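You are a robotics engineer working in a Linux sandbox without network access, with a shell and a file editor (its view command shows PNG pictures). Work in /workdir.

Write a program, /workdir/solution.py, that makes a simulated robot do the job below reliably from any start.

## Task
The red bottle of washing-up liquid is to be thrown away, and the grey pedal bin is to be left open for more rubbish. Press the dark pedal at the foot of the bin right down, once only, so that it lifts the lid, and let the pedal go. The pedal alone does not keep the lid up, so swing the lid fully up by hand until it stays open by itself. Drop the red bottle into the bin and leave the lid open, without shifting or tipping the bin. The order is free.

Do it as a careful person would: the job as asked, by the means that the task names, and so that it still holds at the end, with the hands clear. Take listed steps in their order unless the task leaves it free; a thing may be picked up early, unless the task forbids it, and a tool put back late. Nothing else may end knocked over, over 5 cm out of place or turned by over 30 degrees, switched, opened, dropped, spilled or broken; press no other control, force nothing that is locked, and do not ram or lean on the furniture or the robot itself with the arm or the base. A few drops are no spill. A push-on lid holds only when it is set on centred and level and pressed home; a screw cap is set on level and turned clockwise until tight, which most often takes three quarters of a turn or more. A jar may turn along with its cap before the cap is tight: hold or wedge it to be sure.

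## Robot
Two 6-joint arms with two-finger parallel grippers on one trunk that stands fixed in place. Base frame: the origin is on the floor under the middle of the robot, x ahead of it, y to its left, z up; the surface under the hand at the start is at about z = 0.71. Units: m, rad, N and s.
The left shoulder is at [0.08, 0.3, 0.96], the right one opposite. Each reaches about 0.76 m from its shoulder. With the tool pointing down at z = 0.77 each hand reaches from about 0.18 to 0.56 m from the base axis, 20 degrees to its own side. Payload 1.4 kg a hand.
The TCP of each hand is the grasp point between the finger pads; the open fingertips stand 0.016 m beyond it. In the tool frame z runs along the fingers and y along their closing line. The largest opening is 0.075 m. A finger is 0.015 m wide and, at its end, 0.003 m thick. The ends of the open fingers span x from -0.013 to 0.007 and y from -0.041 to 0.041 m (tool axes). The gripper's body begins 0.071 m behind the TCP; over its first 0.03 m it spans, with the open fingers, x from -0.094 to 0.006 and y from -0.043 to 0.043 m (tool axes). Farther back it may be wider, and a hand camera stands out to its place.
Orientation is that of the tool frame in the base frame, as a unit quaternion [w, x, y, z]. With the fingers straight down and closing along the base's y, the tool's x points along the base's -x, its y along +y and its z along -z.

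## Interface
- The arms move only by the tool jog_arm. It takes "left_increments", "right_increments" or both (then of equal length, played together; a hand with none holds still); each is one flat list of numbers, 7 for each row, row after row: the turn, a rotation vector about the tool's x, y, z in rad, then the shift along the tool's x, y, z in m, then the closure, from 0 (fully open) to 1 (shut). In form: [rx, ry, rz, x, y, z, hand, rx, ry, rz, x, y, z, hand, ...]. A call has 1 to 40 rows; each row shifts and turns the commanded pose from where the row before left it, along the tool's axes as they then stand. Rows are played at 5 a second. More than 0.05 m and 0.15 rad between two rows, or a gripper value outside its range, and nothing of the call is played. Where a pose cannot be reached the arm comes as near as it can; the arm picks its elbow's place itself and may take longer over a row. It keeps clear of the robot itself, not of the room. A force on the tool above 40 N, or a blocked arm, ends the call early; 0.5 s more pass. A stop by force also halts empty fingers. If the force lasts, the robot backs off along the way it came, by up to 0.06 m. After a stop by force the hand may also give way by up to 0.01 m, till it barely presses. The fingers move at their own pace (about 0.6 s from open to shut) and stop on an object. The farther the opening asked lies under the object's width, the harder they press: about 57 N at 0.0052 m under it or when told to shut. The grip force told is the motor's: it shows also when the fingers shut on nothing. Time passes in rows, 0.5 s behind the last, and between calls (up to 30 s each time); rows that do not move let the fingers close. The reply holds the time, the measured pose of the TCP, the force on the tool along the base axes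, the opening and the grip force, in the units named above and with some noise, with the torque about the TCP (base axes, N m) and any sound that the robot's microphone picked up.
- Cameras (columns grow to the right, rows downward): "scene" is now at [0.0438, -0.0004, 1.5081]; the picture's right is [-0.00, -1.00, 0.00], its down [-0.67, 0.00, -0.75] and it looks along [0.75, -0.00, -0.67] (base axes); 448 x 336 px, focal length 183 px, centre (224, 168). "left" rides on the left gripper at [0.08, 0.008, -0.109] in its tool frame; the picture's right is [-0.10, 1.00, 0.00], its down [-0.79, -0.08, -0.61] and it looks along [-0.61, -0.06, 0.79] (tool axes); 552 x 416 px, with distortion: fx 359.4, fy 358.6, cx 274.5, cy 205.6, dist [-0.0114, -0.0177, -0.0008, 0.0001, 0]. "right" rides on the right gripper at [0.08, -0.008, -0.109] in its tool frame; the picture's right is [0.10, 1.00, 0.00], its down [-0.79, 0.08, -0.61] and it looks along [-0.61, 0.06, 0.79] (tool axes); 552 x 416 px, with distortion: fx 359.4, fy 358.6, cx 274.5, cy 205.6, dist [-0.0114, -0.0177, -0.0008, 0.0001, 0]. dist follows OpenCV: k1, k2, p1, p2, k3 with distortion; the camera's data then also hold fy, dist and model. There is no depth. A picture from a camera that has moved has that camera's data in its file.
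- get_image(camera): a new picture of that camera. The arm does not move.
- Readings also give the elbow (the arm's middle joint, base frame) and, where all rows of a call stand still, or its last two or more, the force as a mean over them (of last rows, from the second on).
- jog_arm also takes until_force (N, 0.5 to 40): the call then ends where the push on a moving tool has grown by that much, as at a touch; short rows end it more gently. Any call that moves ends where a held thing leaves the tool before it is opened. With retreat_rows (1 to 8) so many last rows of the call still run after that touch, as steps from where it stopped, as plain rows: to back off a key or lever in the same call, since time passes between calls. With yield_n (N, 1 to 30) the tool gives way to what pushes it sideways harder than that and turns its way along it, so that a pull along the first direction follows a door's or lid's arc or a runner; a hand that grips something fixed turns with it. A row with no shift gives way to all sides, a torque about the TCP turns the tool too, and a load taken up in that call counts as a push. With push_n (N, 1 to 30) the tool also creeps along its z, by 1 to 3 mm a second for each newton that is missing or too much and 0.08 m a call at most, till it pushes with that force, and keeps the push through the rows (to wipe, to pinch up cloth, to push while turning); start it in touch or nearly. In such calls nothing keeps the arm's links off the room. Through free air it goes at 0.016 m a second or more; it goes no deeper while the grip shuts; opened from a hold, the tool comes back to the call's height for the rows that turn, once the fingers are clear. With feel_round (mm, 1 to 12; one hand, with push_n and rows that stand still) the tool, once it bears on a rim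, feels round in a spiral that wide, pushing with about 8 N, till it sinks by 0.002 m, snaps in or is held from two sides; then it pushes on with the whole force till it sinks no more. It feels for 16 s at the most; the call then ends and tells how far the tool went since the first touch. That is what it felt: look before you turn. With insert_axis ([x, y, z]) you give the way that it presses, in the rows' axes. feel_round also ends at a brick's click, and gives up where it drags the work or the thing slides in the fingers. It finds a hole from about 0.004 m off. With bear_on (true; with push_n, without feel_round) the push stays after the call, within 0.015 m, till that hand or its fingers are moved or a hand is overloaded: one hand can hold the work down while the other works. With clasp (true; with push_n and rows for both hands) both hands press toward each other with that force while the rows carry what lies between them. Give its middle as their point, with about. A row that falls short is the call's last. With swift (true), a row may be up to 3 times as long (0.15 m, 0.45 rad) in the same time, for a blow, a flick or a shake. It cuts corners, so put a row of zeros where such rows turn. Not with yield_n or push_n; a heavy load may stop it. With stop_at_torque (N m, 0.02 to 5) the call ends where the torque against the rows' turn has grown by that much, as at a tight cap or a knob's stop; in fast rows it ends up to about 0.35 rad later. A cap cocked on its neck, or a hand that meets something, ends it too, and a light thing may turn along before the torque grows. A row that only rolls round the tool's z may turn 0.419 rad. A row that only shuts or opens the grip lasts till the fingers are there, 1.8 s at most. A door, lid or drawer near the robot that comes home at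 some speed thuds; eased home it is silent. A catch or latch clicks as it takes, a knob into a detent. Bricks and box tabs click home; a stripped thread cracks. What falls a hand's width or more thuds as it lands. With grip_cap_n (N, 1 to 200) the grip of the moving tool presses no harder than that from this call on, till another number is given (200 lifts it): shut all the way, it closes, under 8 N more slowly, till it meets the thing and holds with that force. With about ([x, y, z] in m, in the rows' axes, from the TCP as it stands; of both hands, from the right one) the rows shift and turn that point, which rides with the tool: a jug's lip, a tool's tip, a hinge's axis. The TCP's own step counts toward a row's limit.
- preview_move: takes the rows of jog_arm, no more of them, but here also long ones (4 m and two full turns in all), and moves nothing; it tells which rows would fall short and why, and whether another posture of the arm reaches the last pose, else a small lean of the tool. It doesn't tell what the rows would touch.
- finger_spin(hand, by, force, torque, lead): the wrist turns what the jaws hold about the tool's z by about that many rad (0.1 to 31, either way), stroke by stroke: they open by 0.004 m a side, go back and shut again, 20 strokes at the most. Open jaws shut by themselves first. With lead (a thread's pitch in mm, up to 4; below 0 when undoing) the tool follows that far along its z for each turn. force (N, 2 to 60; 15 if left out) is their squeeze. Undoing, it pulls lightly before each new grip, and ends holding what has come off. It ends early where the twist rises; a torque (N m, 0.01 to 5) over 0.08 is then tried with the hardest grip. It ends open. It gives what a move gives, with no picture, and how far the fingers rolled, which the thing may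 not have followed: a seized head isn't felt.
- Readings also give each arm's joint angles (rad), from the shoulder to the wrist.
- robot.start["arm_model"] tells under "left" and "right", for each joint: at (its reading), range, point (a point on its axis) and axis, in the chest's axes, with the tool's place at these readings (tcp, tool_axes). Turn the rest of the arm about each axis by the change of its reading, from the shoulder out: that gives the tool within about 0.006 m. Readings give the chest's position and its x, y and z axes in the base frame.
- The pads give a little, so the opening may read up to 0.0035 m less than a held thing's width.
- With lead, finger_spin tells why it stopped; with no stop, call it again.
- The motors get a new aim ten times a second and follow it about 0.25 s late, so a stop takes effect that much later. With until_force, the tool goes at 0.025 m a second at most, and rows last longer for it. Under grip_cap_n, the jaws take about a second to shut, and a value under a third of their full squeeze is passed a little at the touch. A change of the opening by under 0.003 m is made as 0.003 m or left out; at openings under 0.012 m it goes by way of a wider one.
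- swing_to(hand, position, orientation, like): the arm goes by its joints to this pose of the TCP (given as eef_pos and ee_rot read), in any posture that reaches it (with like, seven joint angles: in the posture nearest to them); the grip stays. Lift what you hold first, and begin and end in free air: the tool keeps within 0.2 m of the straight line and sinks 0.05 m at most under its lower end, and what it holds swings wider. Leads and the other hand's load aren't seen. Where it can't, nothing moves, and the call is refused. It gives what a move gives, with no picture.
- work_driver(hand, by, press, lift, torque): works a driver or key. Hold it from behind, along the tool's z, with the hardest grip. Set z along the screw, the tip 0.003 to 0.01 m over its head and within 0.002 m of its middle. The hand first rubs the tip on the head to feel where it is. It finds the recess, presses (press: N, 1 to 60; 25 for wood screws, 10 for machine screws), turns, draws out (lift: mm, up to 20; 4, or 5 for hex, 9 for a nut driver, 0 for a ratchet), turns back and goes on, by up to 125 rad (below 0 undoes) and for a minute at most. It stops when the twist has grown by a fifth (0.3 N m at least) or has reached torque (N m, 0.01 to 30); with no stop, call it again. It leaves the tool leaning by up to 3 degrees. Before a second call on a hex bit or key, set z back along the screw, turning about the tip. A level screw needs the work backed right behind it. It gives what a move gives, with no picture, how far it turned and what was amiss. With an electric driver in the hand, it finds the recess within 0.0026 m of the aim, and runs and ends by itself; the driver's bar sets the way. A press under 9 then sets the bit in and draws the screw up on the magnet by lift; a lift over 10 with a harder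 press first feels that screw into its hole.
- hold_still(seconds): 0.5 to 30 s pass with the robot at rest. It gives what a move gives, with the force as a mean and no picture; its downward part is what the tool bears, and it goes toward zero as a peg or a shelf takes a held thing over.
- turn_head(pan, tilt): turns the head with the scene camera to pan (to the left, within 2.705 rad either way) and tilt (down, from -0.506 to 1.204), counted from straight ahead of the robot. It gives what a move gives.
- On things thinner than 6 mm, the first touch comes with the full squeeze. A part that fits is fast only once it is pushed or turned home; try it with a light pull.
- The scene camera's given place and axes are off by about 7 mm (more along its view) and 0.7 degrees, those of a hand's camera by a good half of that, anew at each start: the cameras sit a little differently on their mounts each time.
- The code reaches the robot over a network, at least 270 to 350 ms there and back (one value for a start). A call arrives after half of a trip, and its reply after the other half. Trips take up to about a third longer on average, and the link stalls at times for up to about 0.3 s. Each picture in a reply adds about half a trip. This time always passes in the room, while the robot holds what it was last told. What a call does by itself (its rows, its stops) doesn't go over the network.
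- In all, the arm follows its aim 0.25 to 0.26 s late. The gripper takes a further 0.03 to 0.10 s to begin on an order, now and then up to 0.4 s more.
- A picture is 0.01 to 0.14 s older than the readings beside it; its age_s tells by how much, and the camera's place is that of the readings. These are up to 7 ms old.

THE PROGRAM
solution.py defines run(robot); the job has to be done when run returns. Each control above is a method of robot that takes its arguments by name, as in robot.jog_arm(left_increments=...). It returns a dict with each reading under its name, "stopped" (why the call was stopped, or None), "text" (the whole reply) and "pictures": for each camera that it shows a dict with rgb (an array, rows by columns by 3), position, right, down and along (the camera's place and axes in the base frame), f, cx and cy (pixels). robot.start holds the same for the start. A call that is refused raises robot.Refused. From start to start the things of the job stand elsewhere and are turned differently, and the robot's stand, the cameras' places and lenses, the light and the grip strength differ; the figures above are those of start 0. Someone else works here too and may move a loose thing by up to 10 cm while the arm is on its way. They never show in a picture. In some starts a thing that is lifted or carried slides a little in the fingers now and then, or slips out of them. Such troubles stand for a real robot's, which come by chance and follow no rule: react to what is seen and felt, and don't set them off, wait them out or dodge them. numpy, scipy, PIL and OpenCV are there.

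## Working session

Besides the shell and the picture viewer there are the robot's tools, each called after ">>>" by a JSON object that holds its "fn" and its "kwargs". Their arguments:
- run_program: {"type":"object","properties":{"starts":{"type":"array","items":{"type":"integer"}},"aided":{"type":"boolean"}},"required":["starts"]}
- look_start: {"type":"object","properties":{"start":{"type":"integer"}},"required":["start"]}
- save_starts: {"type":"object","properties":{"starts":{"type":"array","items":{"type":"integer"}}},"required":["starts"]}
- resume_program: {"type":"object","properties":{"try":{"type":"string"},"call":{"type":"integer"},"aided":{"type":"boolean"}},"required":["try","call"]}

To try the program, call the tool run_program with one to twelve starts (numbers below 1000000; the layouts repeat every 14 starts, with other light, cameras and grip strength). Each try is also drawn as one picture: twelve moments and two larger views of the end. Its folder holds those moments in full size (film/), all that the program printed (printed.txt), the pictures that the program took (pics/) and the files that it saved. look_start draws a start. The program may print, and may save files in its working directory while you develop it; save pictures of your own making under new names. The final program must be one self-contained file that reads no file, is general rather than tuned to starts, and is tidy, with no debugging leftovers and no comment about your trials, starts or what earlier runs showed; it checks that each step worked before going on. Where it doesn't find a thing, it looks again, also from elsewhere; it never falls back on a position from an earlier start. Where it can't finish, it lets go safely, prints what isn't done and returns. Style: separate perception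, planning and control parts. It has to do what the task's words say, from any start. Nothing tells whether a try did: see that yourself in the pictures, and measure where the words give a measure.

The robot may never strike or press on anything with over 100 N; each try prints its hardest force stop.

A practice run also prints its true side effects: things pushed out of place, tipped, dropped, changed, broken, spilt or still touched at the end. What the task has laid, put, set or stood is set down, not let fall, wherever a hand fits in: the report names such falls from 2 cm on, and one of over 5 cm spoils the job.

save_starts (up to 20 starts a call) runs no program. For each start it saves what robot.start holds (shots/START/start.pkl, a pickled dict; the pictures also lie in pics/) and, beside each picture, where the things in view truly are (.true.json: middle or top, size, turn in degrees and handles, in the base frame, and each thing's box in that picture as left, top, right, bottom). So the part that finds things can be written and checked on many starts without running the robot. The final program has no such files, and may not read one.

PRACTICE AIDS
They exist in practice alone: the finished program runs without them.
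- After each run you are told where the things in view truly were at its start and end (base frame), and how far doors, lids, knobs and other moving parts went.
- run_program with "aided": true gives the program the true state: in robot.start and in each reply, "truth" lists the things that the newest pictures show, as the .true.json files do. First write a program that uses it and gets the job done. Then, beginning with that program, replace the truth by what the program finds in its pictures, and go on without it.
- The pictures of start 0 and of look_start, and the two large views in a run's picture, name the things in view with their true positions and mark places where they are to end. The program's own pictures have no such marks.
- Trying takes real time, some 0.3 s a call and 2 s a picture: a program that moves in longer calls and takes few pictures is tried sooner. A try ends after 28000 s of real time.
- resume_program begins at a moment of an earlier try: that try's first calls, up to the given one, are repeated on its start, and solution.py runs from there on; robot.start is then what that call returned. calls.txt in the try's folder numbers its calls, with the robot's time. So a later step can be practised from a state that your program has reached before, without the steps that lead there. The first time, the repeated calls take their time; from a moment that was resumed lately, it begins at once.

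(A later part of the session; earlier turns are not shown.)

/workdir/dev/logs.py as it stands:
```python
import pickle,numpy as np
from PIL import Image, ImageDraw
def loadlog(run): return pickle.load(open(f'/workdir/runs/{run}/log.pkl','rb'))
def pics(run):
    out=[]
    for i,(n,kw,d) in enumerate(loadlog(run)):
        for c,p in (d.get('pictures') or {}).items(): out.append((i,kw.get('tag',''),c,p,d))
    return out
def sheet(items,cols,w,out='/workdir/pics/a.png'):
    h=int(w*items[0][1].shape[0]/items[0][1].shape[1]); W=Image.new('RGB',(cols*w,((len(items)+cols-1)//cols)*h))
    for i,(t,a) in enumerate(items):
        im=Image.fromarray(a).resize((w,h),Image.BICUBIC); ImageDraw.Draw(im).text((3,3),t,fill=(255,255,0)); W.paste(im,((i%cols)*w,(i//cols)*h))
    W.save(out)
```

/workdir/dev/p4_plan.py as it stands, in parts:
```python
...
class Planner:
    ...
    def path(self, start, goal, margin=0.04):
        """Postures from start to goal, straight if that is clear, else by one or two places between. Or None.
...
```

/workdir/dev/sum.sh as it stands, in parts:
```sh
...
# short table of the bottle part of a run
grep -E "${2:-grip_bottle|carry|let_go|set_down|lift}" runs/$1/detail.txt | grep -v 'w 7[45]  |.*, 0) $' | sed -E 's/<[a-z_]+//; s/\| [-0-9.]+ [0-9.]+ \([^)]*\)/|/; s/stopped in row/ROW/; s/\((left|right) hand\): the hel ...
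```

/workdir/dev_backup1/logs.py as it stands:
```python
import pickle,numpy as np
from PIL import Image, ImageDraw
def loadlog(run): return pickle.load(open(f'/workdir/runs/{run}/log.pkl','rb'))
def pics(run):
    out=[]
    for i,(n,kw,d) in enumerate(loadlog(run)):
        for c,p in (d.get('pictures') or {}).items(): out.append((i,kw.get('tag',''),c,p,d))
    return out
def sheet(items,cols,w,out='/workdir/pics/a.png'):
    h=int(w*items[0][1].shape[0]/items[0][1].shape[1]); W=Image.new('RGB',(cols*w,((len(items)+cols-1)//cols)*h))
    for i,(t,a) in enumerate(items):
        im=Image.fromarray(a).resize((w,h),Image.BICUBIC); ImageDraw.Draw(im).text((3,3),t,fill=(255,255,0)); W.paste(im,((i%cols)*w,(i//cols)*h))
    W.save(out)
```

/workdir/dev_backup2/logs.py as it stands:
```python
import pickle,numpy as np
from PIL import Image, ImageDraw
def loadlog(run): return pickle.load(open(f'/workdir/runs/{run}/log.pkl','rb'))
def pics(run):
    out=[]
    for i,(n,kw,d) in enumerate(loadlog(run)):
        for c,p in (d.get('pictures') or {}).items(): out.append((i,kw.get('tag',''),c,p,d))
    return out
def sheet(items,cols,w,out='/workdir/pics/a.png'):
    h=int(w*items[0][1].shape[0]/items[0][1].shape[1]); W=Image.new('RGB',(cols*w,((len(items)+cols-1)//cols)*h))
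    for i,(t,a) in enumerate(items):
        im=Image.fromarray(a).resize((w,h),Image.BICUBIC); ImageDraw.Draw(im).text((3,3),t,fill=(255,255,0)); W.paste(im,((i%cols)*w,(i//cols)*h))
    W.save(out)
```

>>> {"fn": "run_program", "kwargs": {"starts": [40,41,42,43,44,45,46,47,48,49,50,51], "aided": true}}

```text
start 40: the program ran to its end; ended at 169 s after 80 calls; force stops 0; side effects: none; picture: runs/013_start40/film.png
truly, at the start (base frame, m): pedal middle [0.4, -0.1, 0.749], turned to -0.0 degrees (shut 0.0, open 6.0); pedal bin lid middle [0.549, -0.1, 1.073], turned to -0.0 degrees (shut 0.0, open 94.0); washing-up liquid middle [0.51, 0.231, 0.822], turned -159.0 degrees; pedal bin middle [0.55, -0.1, 0.882], turned -90.0 degrees; black tin lid middle [0.558, -0.385, 0.727], turned -90.0 degrees; black polish tin middle [0.558, -0.385, 0.719], turned -90.0 degrees; nail brush middle [0.56, -0.495, 0.727], turned -102.0 degrees; right desk drawer middle [0.411, -0.49, 0.615], slid to 0.0 (shut 0.0, open 0.26); sticker middle [0.712, -0.23, 0.71], turned -80.0 degrees; sponge middle [0.558, -0.615, 0.726]; left desk drawer middle [0.411, 0.01, 0.615], slid to 0.0 (shut 0.0, open 0.26); right trainer middle [0.762, 0.139, 0.758], turned -29.0 degrees
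truly, at the end (base frame, m): pedal middle [0.4, -0.1, 0.749], turned to -0.0 degrees (shut 0.0, open 6.0); pedal bin lid middle [0.698, -0.1, 1.184], turned to 94.0 degrees (shut 0.0, open 94.0); washing-up liquid middle [0.559, -0.107, 0.847], turned 168.0 degrees; pedal bin middle [0.55, -0.1, 0.882], turned -90.0 degrees; black tin lid middle [0.558, -0.385, 0.727], turned -90.0 degrees; black polish tin middle [0.558, -0.385, 0.719], turned -90.0 degrees; nail brush middle [0.56, -0.495, 0.727], turned -102.0 degrees; right desk drawer middle [0.411, -0.49, 0.615], slid to 0.0 (shut 0.0, open 0.26)
truly, parts that move: pedal turns from 0 (shut) to 6 (open) degrees: -0 at the start, -0 to 6.5 on the way, -0 at the end; pedal bin lid turns from 0 (shut) to 94 (open) degrees: -0 at the start, -0 to 94 on the way, 94 at the end; right desk drawer slides from 0 (shut) to 260 (open) mm: 0 at the start, 0 to 0 on the way, 0 at the end; left desk drawer slides from 0 (shut) to 260 (open) mm: 0 at the start, 0 to 0 on the way, 0 at the end
The bottle is in the bin and the lid stands open.

start 41: the program ran to its end; ended at 155 s after 78 calls; force stops 0; side effects: none; picture: runs/013_start41/film.png
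truly, at the start (base frame, m): pedal middle [0.4, -0.1, 0.749], turned to -0.0 degrees (shut 0.0, open 6.0); pedal bin lid middle [0.549, -0.1, 1.073], turned to -0.0 degrees (shut 0.0, open 94.0); washing-up liquid middle [0.432, 0.245, 0.822], turned -177.0 degrees; pedal bin middle [0.55, -0.1, 0.882], turned -90.0 degrees; black tin lid middle [0.558, -0.385, 0.727], turned -90.0 degrees; black polish tin middle [0.558, -0.385, 0.719], turned -90.0 degrees; nail brush middle [0.56, -0.495, 0.727], turned -102.0 degrees; right desk drawer middle [0.411, -0.49, 0.615], slid to 0.0 (shut 0.0, open 0.26); sticker middle [0.712, -0.23, 0.71], turned -80.0 degrees; sponge middle [0.558, -0.615, 0.726]; left desk drawer middle [0.411, 0.01, 0.615], slid to 0.0 (shut 0.0, open 0.26)
truly, at the end (base frame, m): pedal middle [0.4, -0.1, 0.749], turned to -0.0 degrees (shut 0.0, open 6.0); pedal bin lid middle [0.698, -0.1, 1.184], turned to 94.0 degrees (shut 0.0, open 94.0); washing-up liquid middle [0.604, -0.117, 0.849], turned 151.0 degrees; pedal bin middle [0.55, -0.1, 0.882], turned -90.0 degrees; black tin lid middle [0.558, -0.385, 0.727], turned -90.0 degrees; black polish tin middle [0.558, -0.385, 0.719], turned -90.0 degrees; nail brush middle [0.56, -0.495, 0.727], turned -102.0 degrees; right desk drawer middle [0.411, -0.49, 0.615], slid to 0.0 (shut 0.0, open 0.26)
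truly, parts that move: pedal turns from 0 (shut) to 6 (open) degrees: -0 at the start, -0 to 6.5 on the way, -0 at the end; pedal bin lid turns from 0 (shut) to 94 (open) degrees: -0 at the start, -0 to 94 on the way, 94 at the end; right desk drawer slides from 0 (shut) to 260 (open) mm: 0 at the start, 0 to 0 on the way, 0 at the end; left desk drawer slides from 0 (shut) to 260 (open) mm: 0 at the start, 0 to 0 on the way, 0 at the end
The bottle is in the bin and the lid stands open.

start 42: the program ran to its end; ended at 162 s after 79 calls; force stops 0; side effects: none; picture: runs/013_start42/film.png
truly, at the start (base frame, m): pedal middle [0.4, -0.1, 0.749], turned to -0.0 degrees (shut 0.0, open 6.0); pedal bin lid middle [0.549, -0.1, 1.073], turned to -0.0 degrees (shut 0.0, open 94.0); washing-up liquid middle [0.522, 0.168, 0.822], turned 20.0 degrees; pedal bin middle [0.55, -0.1, 0.882], turned -90.0 degrees; black tin lid middle [0.558, -0.385, 0.727], turned -90.0 degrees; black polish tin middle [0.558, -0.385, 0.719], turned -90.0 degrees; nail brush middle [0.56, -0.495, 0.727], turned -102.0 degrees; right desk drawer middle [0.411, -0.49, 0.615], slid to 0.0 (shut 0.0, open 0.26); sticker middle [0.712, -0.23, 0.71], turned -80.0 degrees; sponge middle [0.558, -0.615, 0.726]; left desk drawer middle [0.411, 0.01, 0.615], slid to 0.0 (shut 0.0, open 0.26); right trainer middle [0.762, 0.139, 0.758], turned -29.0 degrees; yellow toothbrush middle [0.757, -0.114, 0.718], turned 20.0 degrees
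truly, at the end (base frame, m): pedal middle [0.4, -0.1, 0.749], turned to -0.0 degrees (shut 0.0, open 6.0); pedal bin lid middle [0.698, -0.1, 1.184], turned to 94.0 degrees (shut 0.0, open 94.0); washing-up liquid middle [0.605, -0.114, 0.849], turned -3.0 degrees; pedal bin middle [0.55, -0.1, 0.882], turned -90.0 degrees; black tin lid middle [0.558, -0.385, 0.727], turned -90.0 degrees; black polish tin middle [0.558, -0.385, 0.719], turned -90.0 degrees; nail brush middle [0.56, -0.495, 0.727], turned -102.0 degrees; right desk drawer middle [0.411, -0.49, 0.615], slid to 0.0 (shut 0.0, open 0.26)
truly, parts that move: pedal turns from 0 (shut) to 6 (open) degrees: -0 at the start, -0 to 6.5 on the way, -0 at the end; pedal bin lid turns from 0 (shut) to 94 (open) degrees: -0 at the start, -0 to 94 on the way, 94 at the end; right desk drawer slides from 0 (shut) to 260 (open) mm: 0 at the start, 0 to 0 on the way, 0 at the end; left desk drawer slides from 0 (shut) to 260 (open) mm: 0 at the start, 0 to 0 on the way, 0 at the end
The bottle is in the bin and the lid stands open.

start 43: the program ran to its end; ended at 159 s after 79 calls; force stops 0; side effects: none; picture: runs/013_start43/film.png
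truly, at the start (base frame, m): pedal middle [0.4, -0.1, 0.749], turned to -0.0 degrees (shut 0.0, open 6.0); pedal bin lid middle [0.549, -0.1, 1.073], turned to -0.0 degrees (shut 0.0, open 94.0); washing-up liquid middle [0.461, 0.228, 0.822], turned -97.0 degrees; pedal bin middle [0.55, -0.1, 0.882], turned -90.0 degrees; black tin lid middle [0.558, -0.385, 0.727], turned -90.0 degrees; black polish tin middle [0.558, -0.385, 0.719], turned -90.0 degrees; nail brush middle [0.56, -0.495, 0.727], turned -102.0 degrees; right desk drawer middle [0.411, -0.49, 0.615], slid to 0.0 (shut 0.0, open 0.26); sticker middle [0.712, -0.23, 0.71], turned -80.0 degrees; sponge middle [0.558, -0.615, 0.726]; left desk drawer middle [0.411, 0.01, 0.615], slid to 0.0 (shut 0.0, open 0.26); right trainer middle [0.762, 0.139, 0.758], turned -29.0 degrees; yellow toothbrush middle [0.757, -0.114, 0.718], turned 20.0 degrees
truly, at the end (base frame, m): pedal middle [0.4, -0.1, 0.749], turned to -0.0 degrees (shut 0.0, open 6.0); pedal bin lid middle [0.698, -0.1, 1.184], turned to 94.0 degrees (shut 0.0, open 94.0); washing-up liquid middle [0.589, -0.137, 0.842], turned -127.0 degrees; pedal bin middle [0.55, -0.1, 0.882], turned -90.0 degrees; black tin lid middle [0.558, -0.385, 0.727], turned -90.0 degrees; black polish tin middle [0.558, -0.385, 0.719], turned -90.0 degrees; nail brush middle [0.56, -0.495, 0.727], turned -102.0 degrees; right desk drawer middle [0.411, -0.49, 0.615], slid to 0.0 (shut 0.0, open 0.26)
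truly, parts that move: pedal turns from 0 (shut) to 6 (open) degrees: -0 at the start, -0 to 6.5 on the way, -0 at the end; pedal bin lid turns from 0 (shut) to 94 (open) degrees: -0 at the start, -0 to 94 on the way, 94 at the end; right desk drawer slides from 0 (shut) to 260 (open) mm: 0 at the start, 0 to 0 on the way, 0 at the end; left desk drawer slides from 0 (shut) to 260 (open) mm: 0 at the start, 0 to 0 on the way, 0 at the end
The bottle is in the bin and the lid stands open.

start 44: the program ran to its end; ended at 152 s after 77 calls; force stops 0; side effects: none; picture: runs/013_start44/film.png
truly, at the start (base frame, m): pedal middle [0.35, -0.15, 0.749], turned to -0.0 degrees (shut 0.0, open 6.0); pedal bin lid middle [0.499, -0.15, 1.073], turned to -0.0 degrees (shut 0.0, open 94.0); washing-up liquid middle [0.436, 0.067, 0.822], turned 112.0 degrees; pedal bin middle [0.5, -0.15, 0.882], turned -90.0 degrees; nail brush middle [0.51, -0.545, 0.727], turned -102.0 degrees; right desk drawer middle [0.361, -0.54, 0.615], slid to 0.0 (shut 0.0, open 0.26); left desk drawer middle [0.361, -0.04, 0.615], slid to 0.0 (shut 0.0, open 0.26); sticker middle [0.662, -0.28, 0.71], turned -80.0 degrees; right trainer middle [0.712, 0.089, 0.758], turned -29.0 degrees; sponge middle [0.508, -0.665, 0.726]
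truly, at the end (base frame, m): pedal middle [0.35, -0.15, 0.749], turned to -0.0 degrees (shut 0.0, open 6.0); pedal bin lid middle [0.648, -0.15, 1.184], turned to 94.0 degrees (shut 0.0, open 94.0); washing-up liquid middle [0.524, -0.197, 0.842], turned 17.0 degrees; pedal bin middle [0.5, -0.15, 0.882], turned -90.0 degrees; black tin lid middle [0.508, -0.435, 0.727], turned -90.0 degrees; black polish tin middle [0.508, -0.435, 0.719], turned -90.0 degrees; nail brush middle [0.51, -0.545, 0.727], turned -102.0 degrees; right desk drawer middle [0.361, -0.54, 0.615], slid to 0.0 (shut 0.0, open 0.26)
truly, parts that move: pedal turns from 0 (shut) to 6 (open) degrees: -0 at the start, -0 to 6.5 on the way, -0 at the end; pedal bin lid turns from 0 (shut) to 94 (open) degrees: -0 at the start, -0 to 94 on the way, 94 at the end; right desk drawer slides from 0 (shut) to 260 (open) mm: 0 at the start, 0 to 0 on the way, 0 at the end; left desk drawer slides from 0 (shut) to 260 (open) mm: 0 at the start, 0 to 0 on the way, 0 at the end
The bottle is in the bin and the lid stands open.

start 45: the program ran to its end; ended at 160 s after 79 calls; force stops 0; side effects: none; picture: runs/013_start45/film.png
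truly, at the start (base frame, m): pedal middle [0.495, 0.0, 0.749], turned to -0.0 degrees (shut 0.0, open 6.0); pedal bin lid middle [0.6, -0.105, 1.073], turned to -0.0 degrees (shut 0.0, open 94.0); washing-up liquid middle [0.754, 0.206, 0.822], turned -151.0 degrees; pedal bin middle [0.601, -0.106, 0.882], turned -135.0 degrees; black tin lid middle [0.405, -0.313, 0.727], turned -135.0 degrees; black polish tin middle [0.405, -0.313, 0.719], turned -135.0 degrees; nail brush middle [0.329, -0.392, 0.727], turned -147.0 degrees; sponge middle [0.243, -0.476, 0.726]; sticker middle [0.624, -0.313, 0.71], turned -125.0 degrees; right desk drawer middle [0.227, -0.284, 0.615], slid to 0.0 (shut 0.0, open 0.26); yellow toothbrush middle [0.737, -0.262, 0.718], turned -25.0 degrees; left desk drawer middle [0.581, 0.07, 0.615], slid to 0.0 (shut 0.0, open 0.26); bar of soap middle [0.151, -0.575, 0.734], turned -135.0 degrees; soap dish middle [0.151, -0.575, 0.722], turned -135.0 degrees
truly, at the end (base frame, m): pedal middle [0.495, 0.0, 0.749], turned to -0.0 degrees (shut 0.0, open 6.0); pedal bin lid middle [0.705, -0.211, 1.184], turned to 94.0 degrees (shut 0.0, open 94.0); washing-up liquid middle [0.555, -0.087, 0.847], turned 179.0 degrees; pedal bin middle [0.601, -0.106, 0.882], turned -135.0 degrees; nail brush middle [0.329, -0.392, 0.727], turned -147.0 degrees; black tin lid middle [0.405, -0.313, 0.727], turned -135.0 degrees; black polish tin middle [0.405, -0.313, 0.719], turned -135.0 degrees; sponge middle [0.243, -0.476, 0.726]; bar of soap middle [0.151, -0.575, 0.734], turned -135.0 degrees; right desk drawer middle [0.227, -0.284, 0.615], slid to 0.0 (shut 0.0, open 0.26); soap dish middle [0.151, -0.575, 0.722], turned -135.0 degrees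; sticker middle [0.624, -0.313, 0.71], turned -125.0 degrees
truly, parts that move: pedal turns from 0 (shut) to 6 (open) degrees: -0 at the start, -0 to 6.5 on the way, -0 at the end; pedal bin lid turns from 0 (shut) to 94 (open) degrees: -0 at the start, -0 to 94 on the way, 94 at the end; right desk drawer slides from 0 (shut) to 260 (open) mm: 0 at the start, 0 to 0 on the way, 0 at the end; left desk drawer slides from 0 (shut) to 260 (open) mm: 0 at the start, 0 to 0 on the way, 0 at the end
The bottle is in the bin and the lid stands open.

start 46: the program ran to its end; ended at 205 s after 100 calls; force stops 0; side effects: none; picture: runs/013_start46/film.png
truly, at the start (base frame, m): pedal middle [0.4, -0.1, 0.749], turned to -0.0 degrees (shut 0.0, open 6.0); pedal bin lid middle [0.549, -0.1, 1.073], turned to -0.0 degrees (shut 0.0, open 94.0); washing-up liquid middle [0.466, 0.152, 0.822], turned -112.0 degrees; pedal bin middle [0.55, -0.1, 0.882], turned -90.0 degrees; black tin lid middle [0.558, -0.385, 0.727], turned -90.0 degrees; black polish tin middle [0.558, -0.385, 0.719], turned -90.0 degrees; nail brush middle [0.56, -0.495, 0.727], turned -102.0 degrees; right desk drawer middle [0.411, -0.49, 0.615], slid to 0.0 (shut 0.0, open 0.26); sticker middle [0.712, -0.23, 0.71], turned -80.0 degrees; sponge middle [0.558, -0.615, 0.726]; left desk drawer middle [0.411, 0.01, 0.615], slid to 0.0 (shut 0.0, open 0.26); right trainer middle [0.762, 0.139, 0.758], turned -29.0 degrees; yellow toothbrush middle [0.757, -0.114, 0.718], turned 20.0 degrees
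truly, at the end (base frame, m): pedal middle [0.4, -0.1, 0.749], turned to -0.0 degrees (shut 0.0, open 6.0); pedal bin lid middle [0.698, -0.1, 1.184], turned to 94.0 degrees (shut 0.0, open 94.0); washing-up liquid middle [0.537, -0.09, 0.847], turned -132.0 degrees; pedal bin middle [0.55, -0.1, 0.882], turned -90.0 degrees; black tin lid middle [0.558, -0.385, 0.727], turned -90.0 degrees; black polish tin middle [0.558, -0.385, 0.719], turned -90.0 degrees; nail brush middle [0.56, -0.495, 0.727], turned -102.0 degrees; right desk drawer middle [0.411, -0.49, 0.615], slid to 0.0 (shut 0.0, open 0.26)
truly, parts that move: pedal turns from 0 (shut) to 6 (open) degrees: -0 at the start, -0 to 6.5 on the way, -0 at the end; pedal bin lid turns from 0 (shut) to 94 (open) degrees: -0 at the start, -0 to 94 on the way, 94 at the end; right desk drawer slides from 0 (shut) to 260 (open) mm: 0 at the start, 0 to 0 on the way, 0 at the end; left desk drawer slides from 0 (shut) to 260 (open) mm: 0 at the start, 0 to 0 on the way, 0 at the end
Trouble with the bottle: the left arm was stopped: stopped in row 4 (left hand): the held thing left the tool; the commanded pose is now the measured one.
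The bottle is in the bin and the lid stands open.

start 47: the program ran to its end; ended at 154 s after 78 calls; force stops 0; side effects: none; picture: runs/013_start47/film.png
truly, at the start (base frame, m): pedal middle [0.4, -0.1, 0.749], turned to -0.0 degrees (shut 0.0, open 6.0); pedal bin lid middle [0.549, -0.1, 1.073], turned to -0.0 degrees (shut 0.0, open 94.0); washing-up liquid middle [0.516, 0.098, 0.822], turned 163.0 degrees; pedal bin middle [0.55, -0.1, 0.882], turned -90.0 degrees; black tin lid middle [0.558, -0.385, 0.727], turned -90.0 degrees; black polish tin middle [0.558, -0.385, 0.719], turned -90.0 degrees; nail brush middle [0.56, -0.495, 0.727], turned -102.0 degrees; right desk drawer middle [0.411, -0.49, 0.615], slid to 0.0 (shut 0.0, open 0.26); sticker middle [0.712, -0.23, 0.71], turned -80.0 degrees; sponge middle [0.558, -0.615, 0.726]; left desk drawer middle [0.411, 0.01, 0.615], slid to 0.0 (shut 0.0, open 0.26); right trainer middle [0.762, 0.139, 0.758], turned -29.0 degrees; yellow toothbrush middle [0.757, -0.114, 0.718], turned 20.0 degrees
truly, at the end (base frame, m): pedal middle [0.4, -0.1, 0.749], turned to -0.0 degrees (shut 0.0, open 6.0); pedal bin lid middle [0.698, -0.1, 1.184], turned to 94.0 degrees (shut 0.0, open 94.0); washing-up liquid middle [0.516, -0.089, 0.847], turned 159.0 degrees; pedal bin middle [0.55, -0.1, 0.882], turned -90.0 degrees; black tin lid middle [0.558, -0.385, 0.727], turned -90.0 degrees; black polish tin middle [0.558, -0.385, 0.719], turned -90.0 degrees; nail brush middle [0.56, -0.495, 0.727], turned -102.0 degrees; right desk drawer middle [0.411, -0.49, 0.615], slid to 0.0 (shut 0.0, open 0.26)
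truly, parts that move: pedal turns from 0 (shut) to 6 (open) degrees: -0 at the start, -0 to 6.5 on the way, -0 at the end; pedal bin lid turns from 0 (shut) to 94 (open) degrees: -0 at the start, -0 to 94 on the way, 94 at the end; right desk drawer slides from 0 (shut) to 260 (open) mm: 0 at the start, 0 to 0 on the way, 0 at the end; left desk drawer slides from 0 (shut) to 260 (open) mm: 0 at the start, 0 to 0 on the way, 0 at the end
The bottle is in the bin and the lid stands open.

start 48: the program ran to its end; ended at 177 s after 85 calls; force stops 0; side effects: none; picture: runs/013_start48/film.png
truly, at the start (base frame, m): pedal middle [0.495, -0.071, 0.749], turned to -0.0 degrees (shut 0.0, open 6.0); pedal bin lid middle [0.6, -0.176, 1.073], turned to -0.0 degrees (shut 0.0, open 94.0); washing-up liquid middle [0.7, 0.02, 0.822], turned 104.0 degrees; pedal bin middle [0.601, -0.177, 0.882], turned -135.0 degrees; black tin lid middle [0.405, -0.384, 0.727], turned -135.0 degrees; black polish tin middle [0.405, -0.384, 0.719], turned -135.0 degrees; nail brush middle [0.329, -0.463, 0.727], turned -147.0 degrees; right desk drawer middle [0.227, -0.355, 0.615], slid to 0.0 (shut 0.0, open 0.26); sponge middle [0.243, -0.547, 0.726]; sticker middle [0.624, -0.383, 0.71], turned -125.0 degrees; bar of soap middle [0.151, -0.646, 0.734], turned -135.0 degrees; soap dish middle [0.151, -0.646, 0.722], turned -135.0 degrees; left desk drawer middle [0.581, -0.001, 0.615], slid to 0.0 (shut 0.0, open 0.26)
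truly, at the end (base frame, m): pedal middle [0.495, -0.071, 0.749], turned to -0.0 degrees (shut 0.0, open 6.0); pedal bin lid middle [0.706, -0.282, 1.184], turned to 94.0 degrees (shut 0.0, open 94.0); washing-up liquid middle [0.568, -0.236, 0.85], turned 100.0 degrees; pedal bin middle [0.601, -0.177, 0.882], turned -135.0 degrees; nail brush middle [0.329, -0.463, 0.727], turned -147.0 degrees; black tin lid middle [0.405, -0.384, 0.727], turned -135.0 degrees; black polish tin middle [0.405, -0.384, 0.719], turned -135.0 degrees; sponge middle [0.243, -0.547, 0.726]; right desk drawer middle [0.227, -0.355, 0.615], slid to 0.0 (shut 0.0, open 0.26); bar of soap middle [0.151, -0.646, 0.734], turned -135.0 degrees; soap dish middle [0.151, -0.646, 0.722], turned -135.0 degrees; sticker middle [0.624, -0.383, 0.71], turned -125.0 degrees
truly, parts that move: pedal turns from 0 (shut) to 6 (open) degrees: -0 at the start, -0 to 6.5 on the way, -0 at the end; pedal bin lid turns from 0 (shut) to 94 (open) degrees: -0 at the start, -0 to 94 on the way, 94 at the end; right desk drawer slides from 0 (shut) to 260 (open) mm: 0 at the start, 0 to 0 on the way, 0 at the end; left desk drawer slides from 0 (shut) to 260 (open) mm: 0 at the start, 0 to 0 on the way, 0 at the end
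The bottle is in the bin and the lid stands open.

start 49: the program ran to its end; ended at 248 s after 125 calls; force stops 0; side effects: none; picture: runs/013_start49/film.png
truly, at the start (base frame, m): pedal middle [0.4, -0.1, 0.749], turned to -0.0 degrees (shut 0.0, open 6.0); pedal bin lid middle [0.549, -0.1, 1.073], turned to -0.0 degrees (shut 0.0, open 94.0); washing-up liquid middle [0.513, 0.164, 0.822], turned -24.0 degrees; pedal bin middle [0.55, -0.1, 0.882], turned -90.0 degrees; black tin lid middle [0.558, -0.385, 0.727], turned -90.0 degrees; black polish tin middle [0.558, -0.385, 0.719], turned -90.0 degrees; nail brush middle [0.56, -0.495, 0.727], turned -102.0 degrees; right desk drawer middle [0.411, -0.49, 0.615], slid to 0.0 (shut 0.0, open 0.26); sticker middle [0.712, -0.23, 0.71], turned -80.0 degrees; sponge middle [0.558, -0.615, 0.726]; left desk drawer middle [0.411, 0.01, 0.615], slid to 0.0 (shut 0.0, open 0.26); right trainer middle [0.762, 0.139, 0.758], turned -29.0 degrees; yellow toothbrush middle [0.757, -0.114, 0.718], turned 20.0 degrees
truly, at the end (base frame, m): pedal middle [0.4, -0.1, 0.749], turned to -0.0 degrees (shut 0.0, open 6.0); pedal bin lid middle [0.698, -0.1, 1.184], turned to 94.0 degrees (shut 0.0, open 94.0); washing-up liquid middle [0.51, 0.13, 0.735], turned 45.0 degrees; pedal bin middle [0.55, -0.1, 0.882], turned -90.0 degrees; black tin lid middle [0.558, -0.385, 0.727], turned -90.0 degrees; black polish tin middle [0.558, -0.385, 0.719], turned -90.0 degrees; nail brush middle [0.56, -0.495, 0.727], turned -102.0 degrees; right desk drawer middle [0.411, -0.49, 0.615], slid to 0.0 (shut 0.0, open 0.26)
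truly, parts that move: pedal turns from 0 (shut) to 6 (open) degrees: -0 at the start, -0 to 6.5 on the way, -0 at the end; pedal bin lid turns from 0 (shut) to 94 (open) degrees: -0 at the start, -0 to 94 on the way, 94 at the end; right desk drawer slides from 0 (shut) to 260 (open) mm: 0 at the start, 0 to 0 on the way, 0 at the end; left desk drawer slides from 0 (shut) to 260 (open) mm: 0 at the start, 0 to 0 on the way, 0 at the end
Trouble with the bottle: the left arm was stopped: stopped in row 4 (left hand): the held thing left the tool; the commanded pose is now the measured one.
Trouble with the bottle: the left arm was stopped: stopped in row 4 (left hand): the held thing left the tool; the commanded pose is now the measured one.
Trouble with the bottle: the left arm was stopped: stopped in row 5 (left hand): the held thing left the tool; the commanded pose is now the measured one.
Not done: the bottle is not known to be in the bin. The reason: no hand has room to take the bottle to the bin.

start 50: the program ran to its end; ended at 161 s after 78 calls; force stops 0; side effects: none; picture: runs/013_start50/film.png
truly, at the start (base frame, m): pedal middle [0.4, -0.1, 0.749], turned to -0.0 degrees (shut 0.0, open 6.0); pedal bin lid middle [0.549, -0.1, 1.073], turned to -0.0 degrees (shut 0.0, open 94.0); washing-up liquid middle [0.526, 0.187, 0.822], turned 154.0 degrees; pedal bin middle [0.55, -0.1, 0.882], turned -90.0 degrees; black tin lid middle [0.558, -0.385, 0.727], turned -90.0 degrees; black polish tin middle [0.558, -0.385, 0.719], turned -90.0 degrees; nail brush middle [0.56, -0.495, 0.727], turned -102.0 degrees; right desk drawer middle [0.411, -0.49, 0.615], slid to 0.0 (shut 0.0, open 0.26); sticker middle [0.712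, -0.23, 0.71], turned -80.0 degrees; sponge middle [0.558, -0.615, 0.726]; left desk drawer middle [0.411, 0.01, 0.615], slid to 0.0 (shut 0.0, open 0.26); right trainer middle [0.762, 0.139, 0.758], turned -29.0 degrees
truly, at the end (base frame, m): pedal middle [0.4, -0.1, 0.749], turned to -0.0 degrees (shut 0.0, open 6.0); pedal bin lid middle [0.698, -0.1, 1.184], turned to 94.0 degrees (shut 0.0, open 94.0); washing-up liquid middle [0.576, -0.051, 0.843], turned 136.0 degrees; pedal bin middle [0.55, -0.1, 0.882], turned -90.0 degrees; black tin lid middle [0.558, -0.385, 0.727], turned -90.0 degrees; black polish tin middle [0.558, -0.385, 0.719], turned -90.0 degrees; nail brush middle [0.56, -0.495, 0.727], turned -102.0 degrees; right desk drawer middle [0.411, -0.49, 0.615], slid to 0.0 (shut 0.0, open 0.26)
truly, parts that move: pedal turns from 0 (shut) to 6 (open) degrees: -0 at the start, -0 to 6.5 on the way, -0 at the end; pedal bin lid turns from 0 (shut) to 94 (open) degrees: -0 at the start, -0 to 94 on the way, 94 at the end; right desk drawer slides from 0 (shut) to 260 (open) mm: 0 at the start, 0 to 0 on the way, 0 at the end; left desk drawer slides from 0 (shut) to 260 (open) mm: 0 at the start, 0 to 0 on the way, 0 at the end
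The bottle is in the bin and the lid stands open.

start 51: the program ran to its end; ended at 165 s after 82 calls; force stops 0; side effects: none; picture: runs/013_start51/film.png
truly, at the start (base frame, m): pedal middle [0.4, -0.1, 0.749], turned to -0.0 degrees (shut 0.0, open 6.0); pedal bin lid middle [0.549, -0.1, 1.073], turned to -0.0 degrees (shut 0.0, open 94.0); washing-up liquid middle [0.436, 0.21, 0.822], turned 50.0 degrees; pedal bin middle [0.55, -0.1, 0.882], turned -90.0 degrees; black tin lid middle [0.558, -0.385, 0.727], turned -90.0 degrees; black polish tin middle [0.558, -0.385, 0.719], turned -90.0 degrees; nail brush middle [0.56, -0.495, 0.727], turned -102.0 degrees; right desk drawer middle [0.411, -0.49, 0.615], slid to 0.0 (shut 0.0, open 0.26); sticker middle [0.712, -0.23, 0.71], turned -80.0 degrees; sponge middle [0.558, -0.615, 0.726]; left desk drawer middle [0.411, 0.01, 0.615], slid to 0.0 (shut 0.0, open 0.26); right trainer middle [0.762, 0.139, 0.758], turned -29.0 degrees; yellow toothbrush middle [0.757, -0.114, 0.718], turned 20.0 degrees
truly, at the end (base frame, m): pedal middle [0.4, -0.1, 0.749], turned to -0.0 degrees (shut 0.0, open 6.0); pedal bin lid middle [0.698, -0.1, 1.184], turned to 94.0 degrees (shut 0.0, open 94.0); washing-up liquid middle [0.582, -0.145, 0.843], turned 40.0 degrees; pedal bin middle [0.55, -0.1, 0.882], turned -90.0 degrees; black tin lid middle [0.558, -0.385, 0.727], turned -90.0 degrees; black polish tin middle [0.558, -0.385, 0.719], turned -90.0 degrees; nail brush middle [0.56, -0.495, 0.727], turned -102.0 degrees; right desk drawer middle [0.411, -0.49, 0.615], slid to 0.0 (shut 0.0, open 0.26)
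truly, parts that move: pedal turns from 0 (shut) to 6 (open) degrees: -0 at the start, -0 to 6.5 on the way, -0 at the end; pedal bin lid turns from 0 (shut) to 94 (open) degrees: -0 at the start, -0 to 94 on the way, 94 at the end; right desk drawer slides from 0 (shut) to 260 (open) mm: 0 at the start, 0 to 0 on the way, 0 at the end; left desk drawer slides from 0 (shut) to 260 (open) mm: 0 at the start, 0 to 0 on the way, 0 at the end
The bottle is in the bin and the lid stands open.
```

```bash
cd /workdir; grep -E "grip_bottle|lift_bottle|cap|bottle " runs/013_start49/detail.txt | sed -E 's/<[a-z_]+//; s/\| [-0-9.]+ [0-9.]+ \([^)]*\)/|/; s/stopped in row/ROW/; s/\((left|right) hand\): the held.*one\./SLIP/' | cut -c1-150; python3 - <<'EOF'
import sys; sys.path.insert(0,'dev')
from logs import *
L=loadlog('013_start49')
for i,(n,kw,d) in enumerate(L):
    if d.get('stopped'): print(i, L[i-2][2]['left_finger_force'], L[i-1][2]['left_finger_force'], d['left_finger_force'], L[i-1][2]['left_width'])
EOF
```

```text
    4 bottle [ 0.517  0.168  0.912 60.851 -0.007] 35 [0.56 0.69 0.75 0.79] [ 0.   0.  -0.  -0.5 -0.1  0. ]
    46 bottle [ 0.511  0.168  0.912 61.784  1.648] 17 [0.59 0.59 0.5  0.3 ] [ 0.   0.  -0.1 -0.5 -0.1  0. ]
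    49 bottle [ 0.518  0.168  0.912 64.426  0.197] 23 [0.52 0.67 0.72 0.28] [ 0.   0.   0.  -0.5 -0.1  0. ]
    52 bottle [ 0.517  0.168  0.912 60.583 -0.03 ] 35 [0.56 0.69 0.74 0.79] [ 0.   0.  -0.  -0.5 -0.1  0. ]
53 grip_bottle l 108.9 272,330,981 miss -2,0,-1 off -19,10,-8 L0.0 F 2,0,1 w 75  | ('513,164,822', 0) 
54 travel l 112.5 426,197,924 miss -2,-2,-2 off 0,10,-20 L0.0 F -1,0,3 w 75  | ('513,164,822', 0) 
    55 cap [ 0.513  0.167  0.912 69.226  0.08 ] 69 [0.89 0.82 0.76] [ 7.8 13.4 -3.9 -0.1  4.4 -0.6]
56 grip_bottle l 116.0 458,182,921 miss 3,0,2 off 3,11,-18 L0.0 F -3,2,1 w 75  | ('513,164,822', 0) 
    57 cap [ 0.515  0.166  0.912 73.974 -0.003] 78 [0.89 0.78 0.78] [ 7.2 13.5  0.3 -0.3  5.8 -0.7]
58 grip_bottle l 119.7 490,171,910 miss 1,2,2 off 0,11,-18 L0.0 F -4,2,1 w 75  | ('513,164,822', 0) 
    59 cap [ 0.515  0.168  0.912 78.072 -0.048] 88 [0.88 0.7  0.72] [ 7.1 13.2 -0.5 -0.5  6.3 -0.9]
60 grip_bottle l 123.4 518,167,903 miss 0,0,-1 off 0,10,-20 L0.0 F -3,0,2 w 75  | ('513,164,822', 0) 
    61 cap [ 0.516  0.169  0.912 69.326 -0.087] 92 [0.86 0.76 0.61] [ 6.8 12.9 -7.2 -1.2  5.3 -1. ]
62 grip_bottle l 126.8 519,169,897 miss 0,-1,5 off 0,9,-23 L0.0 F -2,-1,-4 w 75  | ('513,164,822', 0) 
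63 grip_bottle l 128.1 520,169,899 miss -1,-1,3 off 0,9,-23 L0.0 F 1,0,-4 w 75  | ('513,164,822', 0) 
64 grip_bottle l 129.5 520,169,901 miss -1,-1,1 off 0,9,-23 L0.0 F 1,0,0 w 28  | ('513,164,823', 0) 
65 lift_bottle l 132.0 523,168,907 miss -4,0,-6 off 1,9,-23 L-5.5 F 2,-1,-8 w 28  | ('516,163,826', 1) 
66 lift_bottle l 133.7 523,168,930 miss -4,0,-2 off 1,9,-23 L-5.5 F 3,-2,-10 w 28  | ('516,164,845', 1) 
67 lift_bottle l 135.5 537,164,1006 miss -18,4,-51 off 4,8,-23 L-5.3 F 0,-1,-1 w 0 ROW 4 (left hand): the held thing left the tool; the commanded pose
68 lift_bottle l 137.3 537,164,1004 miss -18,4,-49 off 4,8,-23 L-5.3 F 1,0,0 w 0  | ('515,165,823', 0) 
    72 bottle [ 0.519  0.171  0.912 59.658  0.162] 38 [0.68 0.72 0.74 0.85] [ 0.   0.   0.  -0.5 -0.1  0. ]
    74 bottle [ 0.518  0.171  0.912 60.517  0.223] 37 [0.68 0.71 0.72 0.85] [ 0.   0.  -0.  -0.5 -0.1  0. ]
75 grip_bottle l 153.5 270,330,979 miss 0,0,1 off -21,9,-10 L0.0 F -2,-1,-1 w 75  | ('515,166,823', 0) 
76 travel l 157.1 426,199,926 miss -1,-2,-4 off 0,9,-23 L0.0 F 0,2,4 w 75  | ('515,166,823', 0) 
    77 cap [ 0.515  0.169  0.912 71.574  0.363] 68 [0.91 0.81 0.79] [ 7.5 13.6 -4.8 -0.6  4.2 -0.6]
78 grip_bottle l 160.7 461,183,920 miss 2,1,2 off 2,11,-18 L0.0 F -3,2,0 w 75  | ('515,166,823', 0) 
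    79 cap [ 0.517  0.168  0.912 76.261  0.305] 79 [0.89 0.76 0.78] [ 6.8 13.7 -0.1 -0.6  5.8 -0.7]
80 grip_bottle l 164.2 490,174,910 miss 3,0,2 off 0,11,-18 L0.0 F -6,2,2 w 75  | ('515,166,823', 0) 
    81 cap [ 0.518  0.17   0.912 75.066  0.27 ] 89 [0.89 0.72 0.73] [ 6.6 13.2 -2.9 -0.7  5.6 -1. ]
82 grip_bottle l 167.8 520,167,901 miss 0,2,0 off 0,9,-20 L0.0 F -4,0,1 w 75  | ('515,166,823', 0) 
    83 cap [ 0.518  0.171  0.912 69.143  0.517] 99 [0.92 0.84 0.62] [  6.4  12.8 -15.   -1.7   2.2  -1.1]
84 grip_bottle l 171.3 522,172,894 miss -1,-2,8 off 2,8,-21 L0.0 F 0,-1,-4 w 75  | ('515,166,823', 0) 
85 grip_bottle l 172.6 521,170,904 miss 0,0,-2 off 2,8,-21 L0.0 F 2,0,-2 w 75  | ('515,166,823', 0) 
86 grip_bottle l 174.0 521,171,904 miss 0,0,-2 off 2,8,-21 L0.0 F 1,0,-1 w 29  | ('515,166,823', 0) 
87 lift_bottle l 176.5 523,171,907 miss -2,0,-5 off 2,8,-20 L-5.5 F 3,0,-3 w 29  | ('517,166,824', 0) 
88 lift_bottle l 178.3 540,165,987 miss -19,5,-58 off 6,7,-20 L-5.5 F -1,1,0 w 0 ROW 4 (left hand): the held thing left the tool; the commanded pose i
89 lift_bottle l 180.2 539,165,986 miss -19,5,-58 off 6,7,-20 L-5.5 F 0,1,0 w 0  | ('516,164,823', 1) 
    93 bottle [ 0.519  0.171  0.912 61.365  0.214] 36 [0.6  0.75 0.72 0.82] [ 0.   0.  -0.  -0.5 -0.1  0. ]
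    95 bottle [ 0.519  0.171  0.912 61.165  0.279] 35 [0.61 0.73 0.71 0.81] [ 0.   0.  -0.  -0.5 -0.1  0. ]
96 grip_bottle l 196.2 271,330,979 miss -1,0,1 off -18,9,-10 L0.0 F -2,-1,-1 w 75  | ('516,166,823', 0) 
97 travel l 199.9 427,198,923 miss -1,-1,-1 off 2,8,-21 L0.0 F 2,0,2 w 75  | ('516,166,823', 0) 
    98 cap [ 0.517  0.169  0.912 66.666  0.32 ] 70 [0.89 0.81 0.78] [ 5.9 13.9 -9.  -1.   3.4 -0.5]
99 grip_bottle l 203.3 463,184,920 miss 3,0,2 off 2,11,-19 L0.0 F -4,2,2 w 75  | ('516,166,823', 0) 
    100 cap [ 0.517  0.17   0.912 68.437  0.347] 79 [0.91 0.74 0.79] [ 6.1 13.6 -5.6 -0.7  4.2 -0.7]
101 grip_bottle l 206.7 492,176,911 miss 0,0,1 off 1,10,-19 L0.0 F -5,1,2 w 75  | ('516,166,823', 0) 
    102 cap [ 0.518  0.171  0.912 78.992  0.266] 89 [0.9  0.72 0.73] [ 6.1 13.3 -3.3 -0.9  5.5 -1. ]
103 grip_bottle l 210.3 519,169,903 miss 1,1,-2 off 0,9,-20 L0.0 F -7,1,3 w 75  | ('516,166,823', 0) 
    104 cap [ 0.518  0.172  0.912 67.569  0.376] 95 [0.92 0.8  0.61] [  5.9  12.9 -13.4  -1.3   2.7  -1.1]
105 grip_bottle l 213.5 522,171,896 miss -1,0,5 off 1,8,-21 L0.0 F -2,1,-3 w 75  | ('516,166,823', 0) 
106 grip_bottle l 214.7 521,172,898 miss 0,-1,4 off 1,8,-21 L0.0 F 0,0,-3 w 75  | ('516,166,823', 0) 
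107 grip_bottle l 216.0 521,171,903 miss 0,1,-1 off 1,8,-21 L0.0 F 2,0,-3 w 75  | ('516,166,823', 0) 
108 grip_bottle l 217.5 521,171,904 miss 0,0,-2 off 1,8,-21 L0.0 F 1,0,0 w 28  | ('516,167,823', 0) 
109 lift_bottle l 220.0 523,172,908 miss -3,-1,-6 off 2,9,-21 L-5.5 F 1,0,-7 w 28  | ('518,167,824', 1) 
110 lift_bottle l 221.7 522,172,934 miss -1,-1,-6 off 2,8,-21 L-5.5 F 0,0,-8 w 28  | ('517,167,851', 1) 
111 lift_bottle l 223.5 538,168,1007 miss -17,4,-52 off 5,8,-21 L-4.9 F 2,0,-1 w 0 ROW 5 (left hand): the held thing left the tool; the commanded pose
112 lift_bottle l 225.4 537,167,1006 miss -17,4,-51 off 4,8,-21 L-4.9 F 0,0,0 w 0  | ('510,130,735', 90) 
    116 bottle [  0.572   0.073   0.735 319.046  98.443] 35 [0.22 0.32 0.73 0.75] [ 0.   0.  -0.1 -0.5 -0.1  0. ]
    118 bottle [  0.574   0.071   0.735 316.015  93.114] 33 [0.4  0.3  0.61 0.84] [-0.   0.  -0.1 -0.5 -0.1  0. ]
    120 bottle [  0.571   0.073   0.735 318.841  96.857] 36 [0.33 0.46 0.71 0.75] [-0.   0.  -0.1 -0.5 -0.1  0. ]
    122 bottle [  0.575   0.072   0.733 316.639  93.958] 35 [0.28 0.34 0.74 0.69] [-0.   0.   0.  -0.5 -0.1  0. ]
    124 bottle [  0.573   0.073   0.735 319.306  98.358] 36 [0.26 0.42 0.73 0.76] [-0.   0.  -0.1 -0.5 -0.1  0. ]
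67 59.9 59.5 46.0 0.0282
88 60.1 60.3 39.9 0.0286
111 60.1 60.0 43.1 0.0285
```

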